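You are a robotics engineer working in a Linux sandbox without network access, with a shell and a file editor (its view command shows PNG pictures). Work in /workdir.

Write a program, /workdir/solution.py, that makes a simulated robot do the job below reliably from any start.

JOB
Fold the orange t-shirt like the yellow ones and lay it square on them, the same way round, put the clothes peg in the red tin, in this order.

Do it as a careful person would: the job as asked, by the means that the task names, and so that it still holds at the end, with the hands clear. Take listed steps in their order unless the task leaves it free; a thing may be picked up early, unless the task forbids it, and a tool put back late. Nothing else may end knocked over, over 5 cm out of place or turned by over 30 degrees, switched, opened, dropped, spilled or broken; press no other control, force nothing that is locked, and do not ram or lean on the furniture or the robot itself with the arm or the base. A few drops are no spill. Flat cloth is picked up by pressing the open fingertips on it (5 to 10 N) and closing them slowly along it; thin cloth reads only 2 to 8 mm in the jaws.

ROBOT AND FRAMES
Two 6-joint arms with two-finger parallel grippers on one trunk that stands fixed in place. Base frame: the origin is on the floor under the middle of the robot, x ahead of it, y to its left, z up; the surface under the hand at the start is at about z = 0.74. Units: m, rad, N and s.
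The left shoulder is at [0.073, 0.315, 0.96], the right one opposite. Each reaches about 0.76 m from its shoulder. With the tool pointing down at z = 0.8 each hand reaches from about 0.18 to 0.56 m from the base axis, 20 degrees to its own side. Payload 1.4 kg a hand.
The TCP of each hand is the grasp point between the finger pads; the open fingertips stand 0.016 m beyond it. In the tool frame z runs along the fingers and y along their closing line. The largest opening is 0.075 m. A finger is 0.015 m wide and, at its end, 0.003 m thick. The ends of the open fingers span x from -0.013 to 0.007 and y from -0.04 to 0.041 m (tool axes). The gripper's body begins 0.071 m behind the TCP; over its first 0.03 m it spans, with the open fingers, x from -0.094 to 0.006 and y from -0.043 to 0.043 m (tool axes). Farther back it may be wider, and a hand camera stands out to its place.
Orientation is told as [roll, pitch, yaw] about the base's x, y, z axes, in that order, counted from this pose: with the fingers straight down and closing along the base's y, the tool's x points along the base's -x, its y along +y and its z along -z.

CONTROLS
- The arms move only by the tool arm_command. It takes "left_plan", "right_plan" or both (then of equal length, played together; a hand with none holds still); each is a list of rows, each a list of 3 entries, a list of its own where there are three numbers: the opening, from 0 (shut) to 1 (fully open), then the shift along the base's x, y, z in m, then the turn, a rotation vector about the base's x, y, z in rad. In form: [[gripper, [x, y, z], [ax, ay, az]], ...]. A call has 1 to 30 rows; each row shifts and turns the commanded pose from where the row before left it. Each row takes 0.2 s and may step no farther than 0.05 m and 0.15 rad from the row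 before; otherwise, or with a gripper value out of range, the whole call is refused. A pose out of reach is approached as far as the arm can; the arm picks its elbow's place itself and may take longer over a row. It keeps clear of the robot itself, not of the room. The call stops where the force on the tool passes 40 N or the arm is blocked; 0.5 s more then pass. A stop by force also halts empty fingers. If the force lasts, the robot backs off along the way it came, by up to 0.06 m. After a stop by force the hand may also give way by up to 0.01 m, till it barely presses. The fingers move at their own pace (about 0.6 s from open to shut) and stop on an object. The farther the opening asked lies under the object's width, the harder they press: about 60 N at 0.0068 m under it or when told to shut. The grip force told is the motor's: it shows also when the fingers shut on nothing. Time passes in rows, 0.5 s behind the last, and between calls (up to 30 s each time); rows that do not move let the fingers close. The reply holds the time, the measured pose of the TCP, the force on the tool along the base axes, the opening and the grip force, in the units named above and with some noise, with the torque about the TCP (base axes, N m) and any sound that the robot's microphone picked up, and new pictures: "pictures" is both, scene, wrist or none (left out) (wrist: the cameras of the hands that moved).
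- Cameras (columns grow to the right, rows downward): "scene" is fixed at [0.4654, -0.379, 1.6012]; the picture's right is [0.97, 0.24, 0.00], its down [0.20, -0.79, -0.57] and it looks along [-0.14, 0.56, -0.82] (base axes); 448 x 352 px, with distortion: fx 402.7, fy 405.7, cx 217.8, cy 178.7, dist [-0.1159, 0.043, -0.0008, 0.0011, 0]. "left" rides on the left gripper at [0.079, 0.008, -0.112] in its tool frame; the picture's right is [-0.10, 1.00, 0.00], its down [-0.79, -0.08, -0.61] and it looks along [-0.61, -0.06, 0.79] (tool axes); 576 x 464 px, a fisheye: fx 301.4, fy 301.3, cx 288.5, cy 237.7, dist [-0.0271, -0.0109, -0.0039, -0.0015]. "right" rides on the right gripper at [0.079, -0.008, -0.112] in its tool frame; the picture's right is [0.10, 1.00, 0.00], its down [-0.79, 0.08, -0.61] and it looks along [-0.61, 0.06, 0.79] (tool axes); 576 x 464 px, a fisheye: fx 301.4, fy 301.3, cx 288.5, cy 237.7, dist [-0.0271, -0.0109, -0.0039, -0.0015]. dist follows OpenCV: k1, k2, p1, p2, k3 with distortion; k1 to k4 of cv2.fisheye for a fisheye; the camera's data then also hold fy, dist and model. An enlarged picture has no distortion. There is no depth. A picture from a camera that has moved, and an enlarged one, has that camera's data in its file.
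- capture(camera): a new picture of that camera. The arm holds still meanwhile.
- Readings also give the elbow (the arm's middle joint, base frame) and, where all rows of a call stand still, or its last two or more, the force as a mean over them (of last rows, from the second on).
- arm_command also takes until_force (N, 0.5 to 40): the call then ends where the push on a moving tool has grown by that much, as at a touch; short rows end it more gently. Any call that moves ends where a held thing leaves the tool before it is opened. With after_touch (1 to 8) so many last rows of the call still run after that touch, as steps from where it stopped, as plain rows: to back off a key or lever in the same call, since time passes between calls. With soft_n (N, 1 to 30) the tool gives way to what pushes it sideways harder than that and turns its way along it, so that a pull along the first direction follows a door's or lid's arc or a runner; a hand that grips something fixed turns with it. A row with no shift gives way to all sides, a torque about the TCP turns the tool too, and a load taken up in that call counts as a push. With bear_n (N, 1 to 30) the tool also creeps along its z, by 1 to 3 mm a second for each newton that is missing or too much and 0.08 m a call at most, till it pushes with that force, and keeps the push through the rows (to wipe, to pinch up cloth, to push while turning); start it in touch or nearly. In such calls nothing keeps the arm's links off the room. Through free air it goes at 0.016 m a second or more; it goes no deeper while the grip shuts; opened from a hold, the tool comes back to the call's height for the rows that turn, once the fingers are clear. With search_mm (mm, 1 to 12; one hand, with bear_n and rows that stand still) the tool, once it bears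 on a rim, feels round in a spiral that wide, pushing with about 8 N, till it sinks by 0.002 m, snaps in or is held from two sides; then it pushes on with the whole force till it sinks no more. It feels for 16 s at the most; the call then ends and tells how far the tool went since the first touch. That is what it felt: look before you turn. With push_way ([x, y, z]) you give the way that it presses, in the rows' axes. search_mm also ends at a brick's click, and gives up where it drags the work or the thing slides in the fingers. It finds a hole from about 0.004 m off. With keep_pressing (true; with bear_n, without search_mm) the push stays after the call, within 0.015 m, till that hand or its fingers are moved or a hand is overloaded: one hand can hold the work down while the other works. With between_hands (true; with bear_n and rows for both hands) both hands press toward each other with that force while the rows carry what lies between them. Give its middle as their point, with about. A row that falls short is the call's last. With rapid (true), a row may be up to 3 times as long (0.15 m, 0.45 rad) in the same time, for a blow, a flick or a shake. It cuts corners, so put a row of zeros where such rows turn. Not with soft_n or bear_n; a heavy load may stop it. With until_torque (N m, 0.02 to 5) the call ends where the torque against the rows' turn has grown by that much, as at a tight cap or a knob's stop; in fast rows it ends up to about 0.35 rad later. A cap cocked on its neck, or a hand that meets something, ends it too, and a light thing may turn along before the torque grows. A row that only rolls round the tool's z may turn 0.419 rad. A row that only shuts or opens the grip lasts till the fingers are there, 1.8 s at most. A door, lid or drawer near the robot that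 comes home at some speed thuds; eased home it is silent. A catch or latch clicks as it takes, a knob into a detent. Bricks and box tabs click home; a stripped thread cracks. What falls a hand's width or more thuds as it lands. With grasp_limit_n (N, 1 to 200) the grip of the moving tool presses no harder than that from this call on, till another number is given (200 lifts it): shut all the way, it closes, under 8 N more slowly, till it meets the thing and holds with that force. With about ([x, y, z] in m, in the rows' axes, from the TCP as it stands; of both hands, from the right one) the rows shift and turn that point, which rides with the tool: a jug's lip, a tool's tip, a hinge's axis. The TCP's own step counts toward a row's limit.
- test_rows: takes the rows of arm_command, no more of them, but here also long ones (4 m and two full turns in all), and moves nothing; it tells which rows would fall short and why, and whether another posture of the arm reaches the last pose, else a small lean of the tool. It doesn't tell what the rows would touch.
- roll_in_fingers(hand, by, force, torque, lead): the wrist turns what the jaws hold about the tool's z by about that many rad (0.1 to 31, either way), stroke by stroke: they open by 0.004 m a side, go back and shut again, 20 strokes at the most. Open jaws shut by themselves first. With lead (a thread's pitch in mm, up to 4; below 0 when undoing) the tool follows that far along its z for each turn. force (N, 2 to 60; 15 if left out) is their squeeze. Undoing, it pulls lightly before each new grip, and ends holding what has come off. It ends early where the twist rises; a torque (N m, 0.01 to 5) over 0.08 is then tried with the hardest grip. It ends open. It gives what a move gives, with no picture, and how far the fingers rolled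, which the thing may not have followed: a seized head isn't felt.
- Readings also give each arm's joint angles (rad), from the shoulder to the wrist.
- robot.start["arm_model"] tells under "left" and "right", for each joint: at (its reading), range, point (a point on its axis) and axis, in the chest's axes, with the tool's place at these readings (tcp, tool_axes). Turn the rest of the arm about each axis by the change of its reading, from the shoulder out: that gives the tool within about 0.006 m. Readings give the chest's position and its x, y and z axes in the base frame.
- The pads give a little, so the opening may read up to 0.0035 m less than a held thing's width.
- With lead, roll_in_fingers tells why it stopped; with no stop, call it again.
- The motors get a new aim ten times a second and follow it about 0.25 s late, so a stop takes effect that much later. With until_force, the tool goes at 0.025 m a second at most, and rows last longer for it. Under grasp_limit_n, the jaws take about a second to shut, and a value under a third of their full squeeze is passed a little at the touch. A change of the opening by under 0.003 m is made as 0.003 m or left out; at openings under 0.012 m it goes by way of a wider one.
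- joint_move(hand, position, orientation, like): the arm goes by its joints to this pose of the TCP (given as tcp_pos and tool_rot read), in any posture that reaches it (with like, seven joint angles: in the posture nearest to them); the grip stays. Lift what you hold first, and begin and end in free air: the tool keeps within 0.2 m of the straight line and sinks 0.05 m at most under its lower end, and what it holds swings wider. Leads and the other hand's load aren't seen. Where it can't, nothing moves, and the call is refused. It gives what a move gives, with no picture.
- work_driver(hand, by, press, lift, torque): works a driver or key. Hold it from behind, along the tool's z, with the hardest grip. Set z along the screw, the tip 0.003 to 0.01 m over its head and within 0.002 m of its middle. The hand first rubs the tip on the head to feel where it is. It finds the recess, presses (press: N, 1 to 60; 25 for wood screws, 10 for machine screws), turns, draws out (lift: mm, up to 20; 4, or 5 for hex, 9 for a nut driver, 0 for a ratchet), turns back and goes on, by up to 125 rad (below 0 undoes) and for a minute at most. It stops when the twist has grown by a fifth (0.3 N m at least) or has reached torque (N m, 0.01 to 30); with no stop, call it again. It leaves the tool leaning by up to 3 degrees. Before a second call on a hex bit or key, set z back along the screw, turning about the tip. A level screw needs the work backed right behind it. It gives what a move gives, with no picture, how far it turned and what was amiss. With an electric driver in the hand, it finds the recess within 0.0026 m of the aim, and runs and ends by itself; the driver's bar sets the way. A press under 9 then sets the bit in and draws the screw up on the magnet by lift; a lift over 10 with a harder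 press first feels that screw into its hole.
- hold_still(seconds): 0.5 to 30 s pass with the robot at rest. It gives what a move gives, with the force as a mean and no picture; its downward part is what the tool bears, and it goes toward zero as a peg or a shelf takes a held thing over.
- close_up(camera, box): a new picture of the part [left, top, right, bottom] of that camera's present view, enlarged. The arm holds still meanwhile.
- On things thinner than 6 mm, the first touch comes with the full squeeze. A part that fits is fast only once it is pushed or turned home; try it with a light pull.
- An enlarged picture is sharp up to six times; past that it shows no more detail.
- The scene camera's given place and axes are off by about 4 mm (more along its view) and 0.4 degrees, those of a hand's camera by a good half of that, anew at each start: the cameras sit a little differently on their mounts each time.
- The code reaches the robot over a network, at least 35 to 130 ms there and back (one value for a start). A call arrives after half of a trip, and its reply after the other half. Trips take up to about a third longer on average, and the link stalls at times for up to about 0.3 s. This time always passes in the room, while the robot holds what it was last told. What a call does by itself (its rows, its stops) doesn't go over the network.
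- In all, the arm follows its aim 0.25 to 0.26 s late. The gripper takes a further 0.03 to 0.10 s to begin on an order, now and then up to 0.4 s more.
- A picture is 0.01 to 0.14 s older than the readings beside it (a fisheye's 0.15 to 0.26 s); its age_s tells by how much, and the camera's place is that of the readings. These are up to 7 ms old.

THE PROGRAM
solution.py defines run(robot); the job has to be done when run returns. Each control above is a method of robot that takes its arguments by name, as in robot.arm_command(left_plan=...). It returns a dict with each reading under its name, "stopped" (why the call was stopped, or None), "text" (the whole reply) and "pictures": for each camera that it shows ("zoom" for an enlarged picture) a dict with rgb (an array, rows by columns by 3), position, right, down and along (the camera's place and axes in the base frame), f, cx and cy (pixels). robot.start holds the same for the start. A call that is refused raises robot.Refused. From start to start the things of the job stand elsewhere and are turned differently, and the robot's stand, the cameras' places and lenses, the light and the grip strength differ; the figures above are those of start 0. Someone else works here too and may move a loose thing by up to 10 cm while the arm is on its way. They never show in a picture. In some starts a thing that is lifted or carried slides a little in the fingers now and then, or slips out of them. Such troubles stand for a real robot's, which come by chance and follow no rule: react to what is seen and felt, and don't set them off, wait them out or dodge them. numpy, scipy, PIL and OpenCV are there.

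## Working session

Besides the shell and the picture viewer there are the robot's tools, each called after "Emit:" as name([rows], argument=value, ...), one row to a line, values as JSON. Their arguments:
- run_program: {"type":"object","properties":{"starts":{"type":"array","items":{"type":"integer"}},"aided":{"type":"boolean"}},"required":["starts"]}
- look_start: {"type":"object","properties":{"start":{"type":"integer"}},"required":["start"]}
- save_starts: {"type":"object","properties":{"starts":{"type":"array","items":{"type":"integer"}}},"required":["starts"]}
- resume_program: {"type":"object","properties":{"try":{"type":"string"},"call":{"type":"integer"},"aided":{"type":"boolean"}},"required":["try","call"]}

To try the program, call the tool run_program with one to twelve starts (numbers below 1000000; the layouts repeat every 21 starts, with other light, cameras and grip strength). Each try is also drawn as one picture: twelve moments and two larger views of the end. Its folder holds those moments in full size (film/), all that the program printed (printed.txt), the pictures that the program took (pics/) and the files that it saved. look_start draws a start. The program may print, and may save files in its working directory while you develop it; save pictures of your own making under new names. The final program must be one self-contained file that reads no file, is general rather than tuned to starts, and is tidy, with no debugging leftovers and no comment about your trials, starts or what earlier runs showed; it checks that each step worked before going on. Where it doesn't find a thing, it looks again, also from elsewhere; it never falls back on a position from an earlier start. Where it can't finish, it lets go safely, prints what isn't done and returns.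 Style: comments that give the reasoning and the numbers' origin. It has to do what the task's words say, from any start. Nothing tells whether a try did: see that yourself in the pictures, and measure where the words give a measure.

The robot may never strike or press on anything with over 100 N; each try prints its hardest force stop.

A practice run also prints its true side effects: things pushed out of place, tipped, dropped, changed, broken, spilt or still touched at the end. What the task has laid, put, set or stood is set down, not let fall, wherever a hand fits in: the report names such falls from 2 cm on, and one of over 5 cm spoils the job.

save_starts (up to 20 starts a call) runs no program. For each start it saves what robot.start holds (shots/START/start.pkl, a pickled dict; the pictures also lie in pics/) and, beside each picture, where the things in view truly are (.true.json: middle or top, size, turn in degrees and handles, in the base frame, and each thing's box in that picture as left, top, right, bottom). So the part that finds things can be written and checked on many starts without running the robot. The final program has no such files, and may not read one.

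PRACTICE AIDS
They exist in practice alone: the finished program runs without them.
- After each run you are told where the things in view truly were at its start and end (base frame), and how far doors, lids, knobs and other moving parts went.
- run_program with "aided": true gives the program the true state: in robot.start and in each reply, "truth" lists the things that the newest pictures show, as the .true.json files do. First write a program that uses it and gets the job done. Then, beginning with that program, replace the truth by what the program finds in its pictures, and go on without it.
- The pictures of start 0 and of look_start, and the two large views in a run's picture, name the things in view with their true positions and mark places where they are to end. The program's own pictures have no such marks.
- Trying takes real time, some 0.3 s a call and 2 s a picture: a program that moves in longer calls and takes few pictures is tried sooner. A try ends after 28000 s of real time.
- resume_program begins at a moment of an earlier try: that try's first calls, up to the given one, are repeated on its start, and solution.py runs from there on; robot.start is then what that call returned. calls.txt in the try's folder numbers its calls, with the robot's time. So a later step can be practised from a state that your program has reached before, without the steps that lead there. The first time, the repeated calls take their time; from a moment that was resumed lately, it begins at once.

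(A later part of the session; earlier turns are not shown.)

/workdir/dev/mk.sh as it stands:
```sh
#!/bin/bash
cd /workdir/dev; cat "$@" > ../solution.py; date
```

View /workdir/dev/o.png

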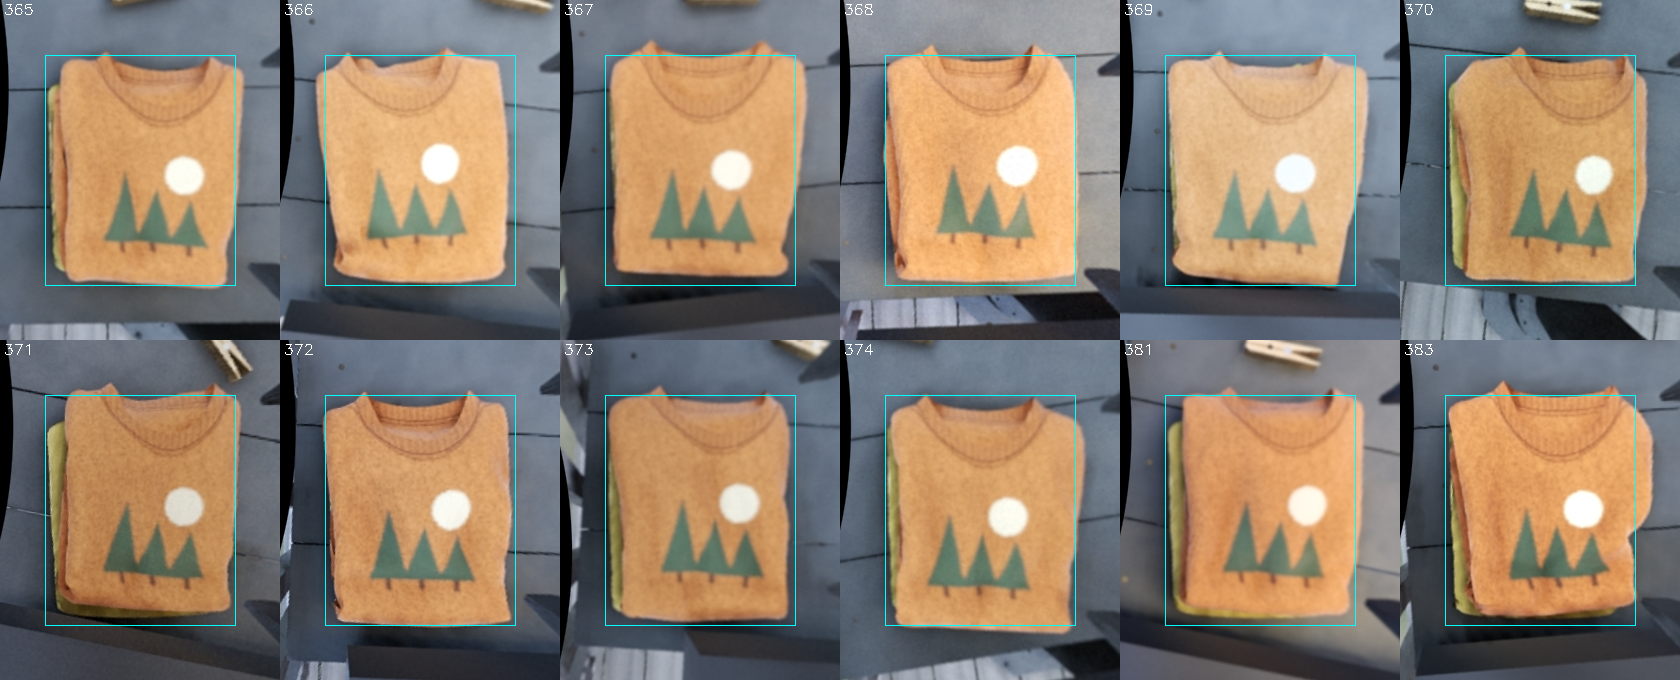

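```bash
cd /workdir/dev/fin; ls; cat mk.sh; cat c_steps.py
```

```text
a_core.py
b_vision.py
c_steps.py
c_steps_run31.py
cand.pkl
expo.pkl
final.py
final_peg.pkl
m2.sh
mk.sh
mock2.py
old_final.py
old_final_peg.pkl
q1.py
q2.py
q3.py
q4.py
q5.py
q6.py
t1.py
t10.py
t11.py
t12.py
t13.py
t14.py
t2.py
t3.py
t4.py
t5.py
t6.py
t7.py
t8.py
t9.py
v1.py
v2.py
v3.py
v4.py
v5.py
v6.py
v7.py
v8.py
v9.py
w1.py
w12.py
w2.py
x1.py
#!/bin/bash
cd /workdir/dev/fin; cat a_core.py b_vision.py c_steps.py > final.py; cat final.py "$@" > ../../solution.py; date
# ---------------------------------------------------------------------- getting about and looking

# Parked, the hands are beside the table and out of the scene camera's way. They go there and come
# back by way of GATE, over the table and above the railing, whose top is at z = 0.89.
PARK = {'left': (np.array([0.2, 0.55, 1.0]), tool(1.0)), 'right': (np.array([0.22, -0.52, 0.93]), tool(-0.9))}
GATE = {'left': (np.array([0.33, 0.3, 1.0]), tool()), 'right': (np.array([0.35, -0.3, 0.95]), tool())}
# A raster of the table within the left arm's reach, one view of its camera apart.
RASTER = [Frame((x, y)) for y in (0.28, 0.05) for x in (0.5, 0.68, 0.32)]


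def parked(rig, hand):
    return np.linalg.norm(rig.pose(hand)[0] - PARK[hand][0]) < 0.06


def park(rig, aside=0 * UP):
    """Draw the hands up, first a little aside if asked, and take them out of the way."""
    ways = {}
    for hand in HANDS:
        if not parked(rig, hand):
            tip, R = rig.pose(hand)
            above = np.r_[(tip + aside)[:2], max(0.9, tip[2] + 0.05)]
            ways[hand] = [(tip + aside + 0.04 * UP, R), (above, R), GATE[hand], PARK[hand]]
    if ways:
        rig.move(**ways)


def let_go(rig):
    """Lower whatever is held until it rests, open the fingers and park."""
    for _ in range(2):  # a touch of one hand ends the call for both
        ways = {}
        for hand in HANDS:
            tip, R = rig.pose(hand)
            room = (tip + hand_points(0) @ R.T)[:, 2].min() - TABLE - 0.015
            if rig.grip[hand] == 0 and room > 0.015:
                ways[hand] = [rig.as_read(hand, (tip - room * UP, R))]
        if ways:
            rig.follow(ways, 0.1, 0.014, until_force=10)
    shut = [hand for hand in HANDS if rig.grip[hand] == 0]
    if shut:
        rig.jaws(shut, [0.42])
    park(rig)


def vantage(hand, target, distance, yaw=None):
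    """A pose whose camera looks down on a point from about this distance, clear of the fingers."""
    way = target - BASE[hand]
    outward = bearing(way)
    yaw = outward if yaw is None else np.clip(yaw, outward - 1.8, outward + 1.8)
    # At this height an upright tool reaches 0.42 m out; what lies beyond is seen at a slant.
    tip = target + (distance + LENS[2]) * UP - max(0, level_length(way) - 0.42) * heading(outward)
    pitch = 0.0
    for _ in range(5):
        # The view is free from the tool's axis to the fingers, 32 degrees off it: aim in between.
        R = lean(hand, tip, tool(yaw, pitch), 0.018)
        x, _, z = (target - tip) @ R - LENS
        pitch += np.arctan2(-x, z) - 0.23
    return tip, R


def look_from(rig, hand, pose):
    rig.move(**{hand: [GATE[hand], pose] if parked(rig, hand) and hand == 'right' else [pose]})
    return rig.look(hand)


def locate(rig, name, fit, view, leads):
    """Find a thing with the left hand's camera: where the leads say, else all over the table.

    fit(pic, frame) seeks it near a frame, and view(frame) is the pose to look from. Gives the
    thing's frame and the picture.
    """
    for lead in leads + RASTER:
        for _ in range(2):
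            pic = look_from(rig, 'left', view(lead))
            found = fit(pic, lead)
            if found.misfit > ROUGH:
                break
            if found.misfit < GOOD and level_length(found.frame.origin - lead.origin) < 0.08:
                return found.frame, pic
            lead = found.frame
    raise Stuck(f'{name} is not to be seen')


def pinch(rig, opening, least, thickness=0.0, **poses):
    """Pinch up cloth at these poses and raise it by 2 cm; True if every hand holds some.

    A hand that has less than least between its fingers tries again, pressing harder. Friction adds
    some 3 N to the force aimed for, which makes it the 5 to 10 N that cloth needs.
    """
    rig.grip.update(dict.fromkeys(poses, opening))
    todo = poses
    for force in (4.5, 6.0, 7.5):
        def raised(height):
            return {hand: (tip + height * UP, R) for hand, (tip, R) in todo.items()}

        if any(rig.grip[hand] == 0 for hand in todo):
            rig.jaws(todo, [opening])
        # Coming straight down sets every joint's friction the way that the press expects it.
        high, low = raised(0.04 + thickness), raised(0.02 + thickness)
        rig.move(0.15, **{hand: [high[hand], high[hand], low[hand]] for hand in todo})
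        rig.press(force, **raised(0.004 + thickness / 2))
        # The jaws close by 4 mm a row. A ridge of cloth that gives way between them can end the call.
        if not rig.jaws(todo, [*np.arange(opening - 0.05, 0.15, -0.05), 0, 0, 0], sink=0.0001):
            rig.jaws(todo, [0, 0, 0])
        rig.move(0.1, **{hand: [pose] for hand, pose in raised(0.02).items()})
        todo = {hand: pose for hand, pose in todo.items() if rig.width(hand) < least}
        if not todo:
            break
    return all(rig.holds(hand, SOME_CLOTH) for hand in poses)


def check_cloth_held(rig):
    if not all(rig.holds(hand, SOME_CLOTH) for hand in HANDS):
        raise Stuck('the shirt has slipped out of the fingers')


# ------------------------------------------------------------------- folding the shirt's sides under

# What cloth reads in the jaws: the front alone 1.9 mm, front and back 2.6 mm or more, the strip 5 to 8.5.
SOME_CLOTH, BOTH_LAYERS, ALL_LAYERS = 0.001, 0.00245, 0.004
# The pinches, as u and v on the shirt: 3 cm inside hem and shoulder seam, and half the pile's width
# from the middle, less the 7 mm that the round of the fold adds.
HEM, SHOULDER = np.array([0.03, 0.086]), np.array([0.40, 0.086])
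# Where the pinched line is laid down: clear of the pile, and with the whole swing within reach.
BENCH = Frame((0.30, 0.085), np.radians(-18))
# Views for the calibration: x, y and height from the shirt's middle, then yaw and pitch in degrees.
# They differ in every joint, so that each joint's error shows, and resemble the working poses.
VIEWS = {'right': [(-0.05, 0.045, 0.2, -80, 15), (-0.02, 0, 0.2, 0, 0), (0.09, 0.115, 0.16, 20, 35),
                   (-0.04, -0.075, 0.15, 72, 40), (-0.12, 0.195, 0.2, 70, 15)],
         'left': [(-0.05, 0, 0.2, 60, 10), (-0.17, 0.095, 0.15, 0, -6), (0, 0.125, 0.2, -90, 5),
                  (0, 0.195, 0.15, -108, 38), (-0.19, 0.29, 0.2, -85, 25)]}


def find_shirt(rig):
    """The flat shirt's frame: from the scene camera, else from either hand's, high over the table."""
    found = fit_shirt(rig.overview((0.15, 0.8), (-0.5, 0.2)))
    for hand, y in (('right', -0.2), ('left', 0.0)):
        if found.misfit > GOOD:
            found = fit_shirt(look_from(rig, hand, vantage(hand, np.array([0.45, y, TABLE]), 0.46)))
            park(rig)
    if found.misfit > GOOD:
        raise Stuck('the orange shirt is not to be seen lying flat')
    return found.frame


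def calibrate(rig, shirt):
    """Find both arms' errors from views of the shirt. Gives its frame as they see it, or None."""
    pics = []
    rig.grip = dict.fromkeys(HANDS, NARROW)
    for hand, views in VIEWS.items():
        way = [GATE[hand]]
        for x, y, height, yaw, pitch in views:
            tip = shirt.at(0.23, 0, height) + [x, y, 0]
            outward = bearing(tip - BASE[hand])
            R = tool(np.clip(np.radians(yaw), outward - 1.7, outward + 1.7), np.radians(pitch))
            rig.move(**{hand: way + [(tip, R)]})
            pics.append(rig.look(hand))
            way = []
        if hand == 'right':
            rig.move(right=[GATE[hand], PARK[hand]])
    solution = solve_errors(pics, shirt)
    if solution is None:
        return None
    rig.errors, shirt = solution
    return shirt


def shoulder_pose(shirt):
    """The right hand's most upright pose at the shoulder pinch, with its jaws closing across the shirt."""
    tip = shirt.at(*SHOULDER)
    outward = bearing(tip - BASE['right'])
    # Heading straight outward reaches farthest; start halfway between that and the shirt's direction.
    shares, pitches = combinations(np.arange(0, 1.01, 0.1), np.arange(0.3, 1.3, 0.03))
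    twists = shares * (outward - shirt.angle) / 2
    options = np.array([tool((outward + shirt.angle) / 2 + twist, pitch) for twist, pitch in zip(twists, pitches)])
    beyond = strain_rising('right', tip, options, 0.018, 0.04)
    return tip, options[np.argmin(pitches + 0.7 * abs(twists) + 1e4 * beyond)]


def take_up(rig, shirt):
    """Pinch the hem with the left hand and the shoulder with the right. False if that has failed."""
    opening = 0.55  # 41 mm gather both layers, yet use up little of the shirt's width
    rig.grip = dict.fromkeys(HANDS, opening)
    rig.move(0.24, left=[(np.array([0.32, 0.15, 0.95]), tool(-0.5)), (shirt.at(0.06, 0.09, 0.12), tool(shirt.angle, -0.2))],
             right=[(np.array([0.38, -0.4, 0.93]), tool(-0.3, 0.3)), (np.array([0.5, -0.32, 0.9]), tool(0, 0.5))])
    seen = match(rig.look('left'), SHIRT, shirt, (0.03, 0.05), 0.25, 0.03, steps(0.06, 0.01), 0.055, pull=0.1)
    hem = seen.frame.at(*HEM)
    if seen.misfit > ROUGH or level_length(hem - shirt.at(*HEM)) > 0.02:
        return False
    # Near the robot the fingers point back at it, so that the camera stays clear of the plate.
    pitch = np.interp(hem[0], [0.19, 0.28], [-0.45, -0.15])
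    if not pinch(rig, opening, BOTH_LAYERS, left=(hem, tool(shirt.angle, pitch))):
        return False

    # Beyond 0.62 m the right hand lies too flat to pinch, so the left draws the shirt nearer, as far
    # as the plate allows. It then rolls its body outward, to make room for the right arm.
    draw = 0.0
    while level_length(shirt.at(*SHOULDER) - draw * shirt.u - BASE['right']) > 0.62 and hem[0] - draw * shirt.u[0] > 0.23:
        draw += 0.005
    rig.move(0.1, left=[(hem - draw * shirt.u + 0.025 * UP, tool(shirt.angle - 0.05, -0.3, -0.1)),
                        (hem - (draw - 0.012) * shirt.u + 0.035 * UP, tool(shirt.angle - 0.1, -0.3, -0.6))])
    shirt = shirt.moved(-draw, 0)

    # Pinching and drawing shift and turn the cloth, by up to 5 cm here, so the shoulder is measured anew.
    tip, R = shoulder_pose(shirt)
    pic = look_from(rig, 'right', (tip + 0.14 * UP - 0.03 * shirt.v, R))
    seen = match(pic, SHIRT, shirt, (0.39, 0.06), 0.2, 0.05, steps(0.2, 0.02), 0.022, pull=0.1)
    shoulder = seen.frame.at(*SHOULDER)
    if seen.misfit > ROUGH or level_length(shoulder - tip) > 0.065:
        return False
    return pinch(rig, opening, BOTH_LAYERS, right=shoulder_pose(Frame(shoulder, shirt.angle).moved(*-SHOULDER)))


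def lay_on_sides(rig):
    """Lift the pinched shirt and lay it down on both its sides. Gives about where the strip lies."""
    hem, shoulder = (rig.pose(hand)[0] for hand in HANDS)
    start, angle = Frame((hem + shoulder) / 2).origin, bearing(shoulder - hem)
    # The 0.37 m of cloth between the pinches are drawn taut, so that the fold comes out straight.
    length = max(np.linalg.norm(shoulder - hem), 0.365) + 0.008

    def line(middle, angle, rise, pitch, roll):
        """Both hands' poses; the shoulder is higher by rise. pitch and roll are the left hand's."""
        half = heading(angle) * np.sqrt(length ** 2 - rise ** 2) / 2 + rise / 2 * UP
        return (middle - half, tool(angle, pitch, roll)), (middle + half, tool(angle + 0.25, 0.55))

    def over_bench(v, height, rise=0.0, roll=0.0):
        return line(BENCH.at(length / 2, v, height), BENCH.angle, rise, -0.25, roll)

    # With the shoulder at 0.355 m the right side hangs free: its sleeve reaches 0.325 m down.
    top = BENCH.at(length / 2 - 0.03, 0.045)
    lift = [line(start + (top - start) * k + (0.1 + 0.235 * k) * UP, angle + (BENCH.angle - angle) * k,
                 0.04 * k, -0.3 + 0.05 * k, -0.5 * (1 - k)) for k in (0.25, 0.5, 0.75, 1)]
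    rig.move_both([line(start + [0, 0.01, 0.08], angle - 0.05, 0, -0.3, -0.55)] + lift, 0.15)
    check_cloth_held(rig)

    # Going down to the right lays the right side out on the table. The hands go farther sideways than
    # down, most of all as the sleeve lands, so that it trails flat to the left and does not buckle.
    # The turning point fixes the right fold: what still hangs there, and the round of the fold, become
    # the strip's top. The left hand rolls outward, out of the right arm's way.
    rig.move_both([line(top + 0.315 * UP, BENCH.angle, 0.04, -0.25, 0), over_bench(-0.025, 0.29, 0.03),
                   over_bench(-0.11, 0.225, 0.01, -0.3), over_bench(-0.181, 0.153, 0, -0.45)], 0.1)
    check_cloth_held(rig)
    # Coming back lays the front over it, while the left side, hanging ahead, is swept underneath.
    rig.move_both([over_bench(-0.155, 0.147, 0, -0.35), over_bench(-0.073, 0.086, 0, -0.1),
                   over_bench(-0.02, 0.03), over_bench(0, 0.018)], 0.1)
    rig.jaws(HANDS, [0.35])
    park(rig, aside=0.015 * BENCH.v)
    return BENCH.moved(-HEM[0], -0.08)


def fold_sides(rig):
    """Fold the flat shirt into a strip, and give about where that lies."""
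    rig.move(left=[PARK['left']], right=[PARK['right']])
    for _ in range(3):
        shirt = find_shirt(rig)
        if not rig.errors['left'].any():
            shirt = calibrate(rig, shirt)
        if shirt and take_up(rig, shirt):
            return lay_on_sides(rig)
        let_go(rig)
    raise Stuck('the shirt could not be taken up')


def measure_strip(rig, guess):
    """Check that the sides have gone under, and give the strip's frame and width."""
    for yaw, distance in ((guess.angle + np.pi / 2, 0.39), (guess.angle, 0.46)):
        found = fit_strip(look_from(rig, 'right', vantage('right', guess.at(0.21, 0), distance, yaw)), guess)
        if found:
            strip, length, width = found
            # Still as long as the shirt, and as wide as the pile, each to within 4 cm.
            if abs(length - SHIRT.outline[:, 0].max()) < 0.04 and abs(width - PILE_SIZE[1]) < 0.04:
                return strip, width
    raise Stuck('the sides of the shirt have not folded under evenly')


# --------------------------------------------------------------- folding the strip onto the pile

TAUT = 0.004    # by this each hand moves out from its pinch, so that the fold stays straight


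def strip_pair(frame, u, v, height, left_tilt, right_tilt, roll=0):
    """Poses for both hands, v to either side of a frame's line, with the jaws closing along it.

    The fingers lean in by the tilts, which keeps the hands' bodies apart. Where reach or the plate
    demand it, a hand twists toward the line's direction, rolls about the fold or (the right one)
    leans in more, as little as will do. Angles are in degrees.
< truncated lines 335-339 >
..., 2), np.arange(-20, 31, 2.5), more))
        options = (rot(np.outer(np.radians(roll) + rolls, frame.v))
                   @ rot(np.outer(frame.angle - side * (np.pi / 2 - twists), UP))
                   @ rot(np.outer(np.radians(tilt) + tilts, [0, -1, 0])) @ DOWN)
        cost = (twists ** 2 + 0.4 * rolls ** 2 + 0.6 * tilts ** 2 + 1e3 * strain(hand, tip, options, 0.016)
                + 100 * np.maximum(0, 0.02 + clash(tip, options, hand_points(0), [PLATE])))
        poses.append((tip, options[np.argmin(cost)]))
    return poses


def pile_from_scene(rig):
    return fit_pile(rig.overview((0.12, 0.56), (0.1, 0.6)), Frame((0.32, 0.3)))


def pile_view(pile, turn=-np.pi / 2):
    return vantage('left', pile.at(0, 0, PILE_TOP), 0.34, pile.angle + turn)


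def find_pile(rig):
    """The pile's frame as the left arm sees it, and the scene camera's fit of it."""
    rig.grip['left'] = NARROW
    from_scene = pile_from_scene(rig)
    leads = [from_scene.frame] if from_scene.misfit < ROUGH else []
    return locate(rig, 'the yellow pile', fit_pile, pile_view, leads)[0], from_scene


def plate_overlap(pile, from_scene):
    """By how much a shirt laid on the pile would come nearer than 1 cm to the robot's plate."""
    x = pile.origin[0]
    if from_scene.misfit < GOOD:
        # The two cameras err independently. The scene's sees the pile's front, and puts it 7 mm out.
        x = (x + from_scene.frame.origin[0] - 0.007) / 2
    # The packet's nearest corner, which is rounded, lies 0.113 m behind the centre and 0.085 m aside.
    nearest = x - 0.113 * np.cos(pile.angle) - 0.085 * abs(np.sin(pile.angle))
    return max(0.0, PLATE.half_u + 0.01 - nearest)


def lift_strip(rig, strip, fold, reach):
    """Pinch the strip at fold from its hem, reach to either side, and lift it until it hangs double."""
    rig.grip = dict.fromkeys(HANDS, 0.3)
    left, right = strip_pair(strip, fold, 0.1, 0.13, 38, 40)
    rig.move(left=[(np.array([0.42, 0.22, 0.95]), tool(-1.0, 0.3)), left], right=[right, right])
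    # The jaws open wide, to gather the layers underneath too.
    left, right = strip_pair(strip, fold, reach, 0, 38, 40)
    if not pinch(rig, 0.9, ALL_LAYERS, thickness=0.005, left=left, right=right):
        raise Stuck('the fingers get no hold of the strip')
    # At 0.29 m both halves, 0.22 m long, hang clear of the table and the pile.
    rig.move_both([strip_pair(strip, fold, reach + TAUT, 0.1, 44, 45),
                   strip_pair(strip, fold - 0.02, reach + TAUT, 0.29, 50, 50)], 0.1)
    check_cloth_held(rig)


def lay_strip(rig, goal, last, reach):
    """Set the hanging ends on the goal's collar edge, lay the fold back to u = last, and let go."""
    def above(frame, u, height, left_tilt, roll=0, wider=0.0):
        return strip_pair(frame, u, reach + TAUT + wider, PILE_TOP + height, left_tilt, 52, roll)

    # The right hand leans more than the left, which makes the cloth hang and land to the left of
    # the hands' middle; the hands keep to the right by as much, at the touch, halfway and at the end.
    touch, halfway, end = goal.moved(0, -0.015), goal.moved(0, -0.01, -0.015), goal.moved(0, -0.004, -0.035)
    rig.move_both([above(touch, 0.14, 0.25, 50), above(touch, 0.14, 0.225, 50)], 0.15)
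    check_cloth_held(rig)
    # From the touch the hands come back and down on a slack curve, which does not drag the ends.
    # The left one straightens up on the way, to keep off the railing.
    rig.move_both([above(touch, 0.13, 0.2, 50), above(touch, 0.08, 0.175, 50), above(halfway, 0, 0.11, 45),
                   above(end, last + 0.02, 0.065, 28, 5), above(end, last, 0.04, 15, 5)], 0.08)
    rig.jaws(HANDS, [0.3, 0.4])
    rig.move_both([above(end, last - 0.005, 0.08, 15, 5, 0.01), above(end, last + 0.01, 0.16, 15, 5, 0.03)], 0.1)


def smooth_fold(rig, packet, u):
    """Pat down the fold's corners, which stand 1 cm too high where the jaws have gathered them."""
    rig.grip['left'] = 1.0
    R = tool(packet.angle, -0.3)    # the fingers point back, so that the camera clears the plate
    for v in (0.04, -0.04):
        rig.move(0.15, left=[(packet.at(u, v, PILE_TOP + height), R) for height in (0.09, 0.03)])
        rig.press(3.0, left=(packet.at(u, v, PILE_TOP + 0.012), R))
        rig.move(0.1, left=[(packet.at(u, v, PILE_TOP + 0.08), R)])


def fold_onto_pile(rig, strip, width, pile, from_scene):
    """Lift the strip by its middle, lay it doubled on the pile, and check how it lies."""
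    # A pile that close to the plate gets its shirt a little shorter, farther out and straighter,
    # each by well under the job's 2.5 cm, so that the robot does not touch the shirt at the end.
    overlap = plate_overlap(pile, from_scene)
    shorter, farther = min(0.35 * overlap, 0.007), min(0.5 * overlap, 0.011)
    straighter = -np.sign(pile.angle) * min(1.8 * overlap, 0.04, abs(pile.angle))
    # The fold lies 6 mm short of the strip's middle, so that the collar half covers the hem half.
    # The pinches are 36 mm inside the edges, where both sides lie under them.
    reach = max(0.054, width / 2 - 0.036)
    lift_strip(rig, strip, 0.219 + shorter, reach)

    # This is the last view of the pile before the shirt hides it: follow it if it has been moved.
    now = pile_from_scene(rig)
    shift = now.frame.origin - from_scene.frame.origin
    if max(now.misfit, from_scene.misfit) < GOOD and level_length(shift) > 0.015:
        pile = Frame(pile.origin + shift, pile.angle + now.frame.angle - from_scene.frame.angle)

    # The hands stop 38 mm short of the near edge: the ridge in the jaws unrolls that far. Patting
    # spreads the fold by a further 5 mm, and by less if it is done farther in.
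    goal = pile.moved(0.003 + farther, 0, straighter)
    lay_strip(rig, goal, -0.076 + shorter, reach)
    rig.move(left=[(goal.at(-0.06, 0.05, 0.2), tool(goal.angle - 0.8, -0.1))] * 2,
             right=[(np.array([0.34, -0.1, 0.95]), tool(0.8)), PARK['right']])
    smooth_fold(rig, goal, -0.085 + 3 * shorter)

    for turn in (-np.pi / 2, 0):
        if lies_square(look_from(rig, 'left', pile_view(pile, turn)), pile):
            return pile
    raise Stuck('the folded shirt does not lie square on the pile')


# --------------------------------------------------------------------------- the peg and the tin

PEG_OPENING = 0.6   # 45 mm leave 14 mm either side of the peg for errors
PEG_HELD = 0.008    # half the peg's width


def railing(y):
    """The railing along the table's left edge, which is 0.44 m or more out, and beyond this y."""
    return Block(Frame((0.4, max(0.44, y) + 0.2)), 1.0, 0.2, 0.15)


def peg_orientations(yaws, rolls, pitches):
    """Like tool(), for arrays, but rolled about the level line of the heading: the peg's own axis."""
    return rot(np.outer(yaws, UP)) @ rot(np.outer(rolls, [1, 0, 0])) @ rot(np.outer(pitches, [0, -1, 0])) @ DOWN


def locate_box(rig, name, fit, view, last=None):
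    """Find the peg or the tin: where it was last seen, else where the scene camera shows it."""
    from_scene = fit(rig.overview((0.3, 0.82), (-0.05, 0.52)), Frame((0.55, 0.24)), 0.3)
    return locate(rig, name, fit, view, [lead for lead in (last, from_scene.frame) if lead])


def locate_tin(rig, last=None):
    def view(tin):
        # Turned across the arm, as it will be over the tin, the hand has the same errors as there,
        # and its camera sees the tin's floor. It keeps to the side to which it is turned already.
        outward = bearing(tin.origin - BASE['left'])
        side = -1 if rig.reading('left')[1][:, 0] @ heading(outward + np.pi / 2) > 0 else 1
        return tin.at(0, 0, 0.18) - 0.1 * heading(outward), tool(outward + 1.5 * side, 0.05)

    return locate_box(rig, 'the red tin', fit_tin, view, last)


def plan_grasp(peg, tin, pile):
    """The orientation, and its pitch, that takes the peg by its sides with 15 mm of room all round."""
    skews, flips, rolls, pitches = np.radians(combinations(steps(18, 6), [0, 180], steps(48, 4), np.arange(0, 46, 5)))
    options = peg_orientations(peg.angle + flips + skews, rolls, pitches)
    tip = peg.at(0, 0, 0.003)
    blocks = [railing(tip[1] + 0.05), Block(pile, 0.125, 0.105, 0.08), Block(tin, TIN.length / 2, TIN.width / 2, TIN.height)]
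    beyond = strain_rising('left', tip, options, 0.018, 0.07)
    depth = clash(tip, options, hand_points(0.075 * PEG_OPENING), blocks)
    # Best is square to the peg, pitched by 15 degrees so that the gripper's body stands over the
    # fingers, and with the camera, which stands out farthest, away from the railing.
    cost = (3 * skews ** 2 + 1.5 * rolls ** 2 + 0.5 * (pitches - np.radians(15)) ** 2 + 0.2 * (options[:, 1, 0] > 0)
            + 1e3 * beyond + 30 * np.maximum(0, 0.015 + depth))
    best = np.argmin(cost)
    if beyond[best] > 0.018 or depth[best] > 0.02:
        raise Stuck('the peg lies where the hand cannot get at it')
    return options[best], pitches[best]


def plan_release(tin, pitch, R):
    """The pose that brings the held peg lowest into the tin, with room for it and for the fingers.

    A far tin is reached only with the hand rolled over, its lower finger just above the near rim.
    The peg may then also dip by 10 degrees, which lets the hand stand more upright.
    """
    skews, rolls, dips, us, vs, lifts = combinations(
        np.radians(steps(36, 12)), np.radians(steps(60, 3)), np.radians([0, 10]),
        steps(0.012, 0.012), steps(0.02, 0.01), [0, 0.006, 0.012])
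    flip = np.pi * (R[:, 0] @ tin.u > 0)
    options = peg_orientations(tin.angle + flip + skews, rolls, pitch - dips)
    # The floor is 4 mm up and the peg reaches 3 mm below the tips; rolled, the lower finger does more.
    heights = 0.012 + 0.012 * abs(np.sin(rolls)) + 0.02 * dips + lifts
    tips = tin.at(us[:, None], vs[:, None], heights[:, None])
    # The walls, 3 mm thick, are taken as 40 mm so that the depth of a clash with them tells.
    half_u, half_v = TIN.length / 2 + 0.017, TIN.width / 2 + 0.017
    blocks = [railing(tin.origin[1] + 0.09)]
    for side in (1, -1):
        blocks += [Block(tin.moved(side * half_u, 0), 0.02, half_v + 0.02, TIN.height),
                   Block(tin.moved(0, side * half_v), half_u + 0.02, 0.02, TIN.height)]
    peg_ends = np.array([(x, y, 0) for x in (-0.045, 0.045) for y in (-0.009, 0.009)]) @ tool(0, pitch)
    hand, peg = (clash(tips, options, points, blocks) for points in (hand_points(0.03), peg_ends))
    beyond = strain_rising('left', tips, options, 0.016, 0.08)
    # The peg must not land on the rim, whereas a finger that touches it merely stops the soft arm.
    crowding = 60 * np.maximum(0, 0.017 + peg) + 40 * np.maximum(0, hand) + 10 * np.maximum(0, 0.015 + hand)
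    best = np.argmin(25 * lifts + 0.3 * skews ** 2 + 0.2 * rolls ** 2 + 2 * dips ** 2 + crowding + 1e3 * beyond)
    if beyond[best] > 0.02:
        raise Stuck('the tin is out of reach')
    return tips[best], options[best]


def take_peg(rig, tin, pile):
    """Pick the peg up. Gives the pitch at which it is held, or None if it is not in the fingers."""
    peg = locate_box(rig, 'the clothes peg', fit_peg, lambda near: vantage('left', near.origin, 0.32))[0]
    R, pitch = plan_grasp(peg, tin, pile)
    tip = peg.at(0, 0, 0.003)
    rig.move(left=[(tip + 0.13 * UP, R), (tip + 0.06 * UP, R)])
    # Seen from the grasping posture, the arm's remaining errors cancel; and the peg may have been moved.
    seen = fit_peg(rig.look('left'), peg, 0.12)
    if seen.misfit > GOOD or level_length(seen.frame.origin - tip) > 0.02 or abs(seen.frame.u @ peg.v) > 0.3:
        rig.move(left=[(tip + 0.16 * UP, R)])
        return None
    tip = seen.frame.at(0, 0, 0.003)
    rig.move(0.1, left=[(tip + 0.04 * UP, R), (tip + 0.02 * UP, R)])
    # The table's height is felt: touch it, then ease off by 3 mm so that the fingers close freely.
    rig.press(1.0, left=(tip, R))
    rig.move(0.05, left=[(np.r_[tip[:2], rig.pose('left')[0][2] + 0.003], R)])
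    rig.jaws(['left'], [0, 0, 0], grasp_limit_n=25)
    rig.move(0.1, left=[(tip + 0.1 * UP, R)])
    return pitch if rig.holds('left', PEG_HELD) else None


def tin_is_there(pic, tin):
    """Whether the red that shows past the fingers lies where the tin is taken to be, to within 2 cm."""
    mask, u, v = footprint(pic, TIN, tin, 0.18)
    within = mask & (abs(u) < TIN.length / 2 + 0.02) & (abs(v) < TIN.width / 2 + 0.02)
    return within.sum() * 1e-6 > 0.25 * TIN.length * TIN.width and within.sum() > 0.93 * mask.sum()


def put_in_tin(rig, tin, pitch):
    """Set the held peg down on the tin's floor, unless it slips out first. Gives the tin's frame."""
    for looks_left in (2, 1, 0):
        tip, R = plan_release(tin, pitch, rig.pose('left')[1])
        rig.move(0.15, within=0.004, left=[(tip + 0.1 * UP, R), (tip + 0.05 * UP, R)])
        if not rig.holds('left', PEG_HELD):
            return tin
        if not looks_left or tin_is_there(rig.look('left'), tin):
            break
        rig.move(0.15, left=[(tip + 0.14 * UP, R)])
        tin = locate_tin(rig, tin)[0]
    rig.move(0.05, left=[(tip, R)])
    # A hand that has come to rest on the floor or the rim is eased, or it would spring on opening.
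    height = rig.pose('left')[0][2]
    if height > tip[2] + 0.006:
        tip = np.r_[tip[:2], height + 0.002]
        rig.move(0.05, left=[(tip, R)])
    rig.jaws(['left'], [0.42])  # just free of the peg, and clear of the walls
    # Straight up first: a finger drawn back over the rim would drag the tin along.
    tip = rig.pose('left')[0]
    rig.move(0.08, left=[(tip + 0.04 * UP, R), (tip - 0.03 * R[:, 2] + 0.12 * UP, R)])
    return tin


def stow_peg(rig, pile):
    """Bring the peg into the tin. Each round starts with a look into it, which is also the check."""
    tin = None
    for rounds_left in range(6, -1, -1):
        rig.grip['left'] = PEG_OPENING
        tin, pic = locate_tin(rig, tin)
        if peg_in_tin(pic, tin):
            return
        pitch = take_peg(rig, tin, pile) if rounds_left else None
        if pitch is not None:
            tin = put_in_tin(rig, tin, pitch)
    raise Stuck('the peg has not got into the tin')


# -------------------------------------------------------------------------------------- the job

def run(robot):
    rig = Rig(robot)
    todo = ['fold the orange t-shirt and lay it square on the yellow ones', 'put the clothes peg in the red tin']
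    try:
        guess = fold_sides(rig)
        pile, from_scene = find_pile(rig)
        strip, width = measure_strip(rig, guess)
        pile = fold_onto_pile(rig, strip, width, pile, from_scene)
        todo.pop(0)
        stow_peg(rig, pile)
        todo.pop(0)
    except (Stuck, robot.Refused) as trouble:
        print(f'Stopped: {trouble}.')
    try:
        let_go(rig)
    except (Stuck, robot.Refused) as trouble:
        print(f'The hands could not be parked: {trouble}.')
    print('Not done: ' + '; '.join(todo) + '.' if todo else 'The shirt is on the pile and the peg is in the tin.')
```

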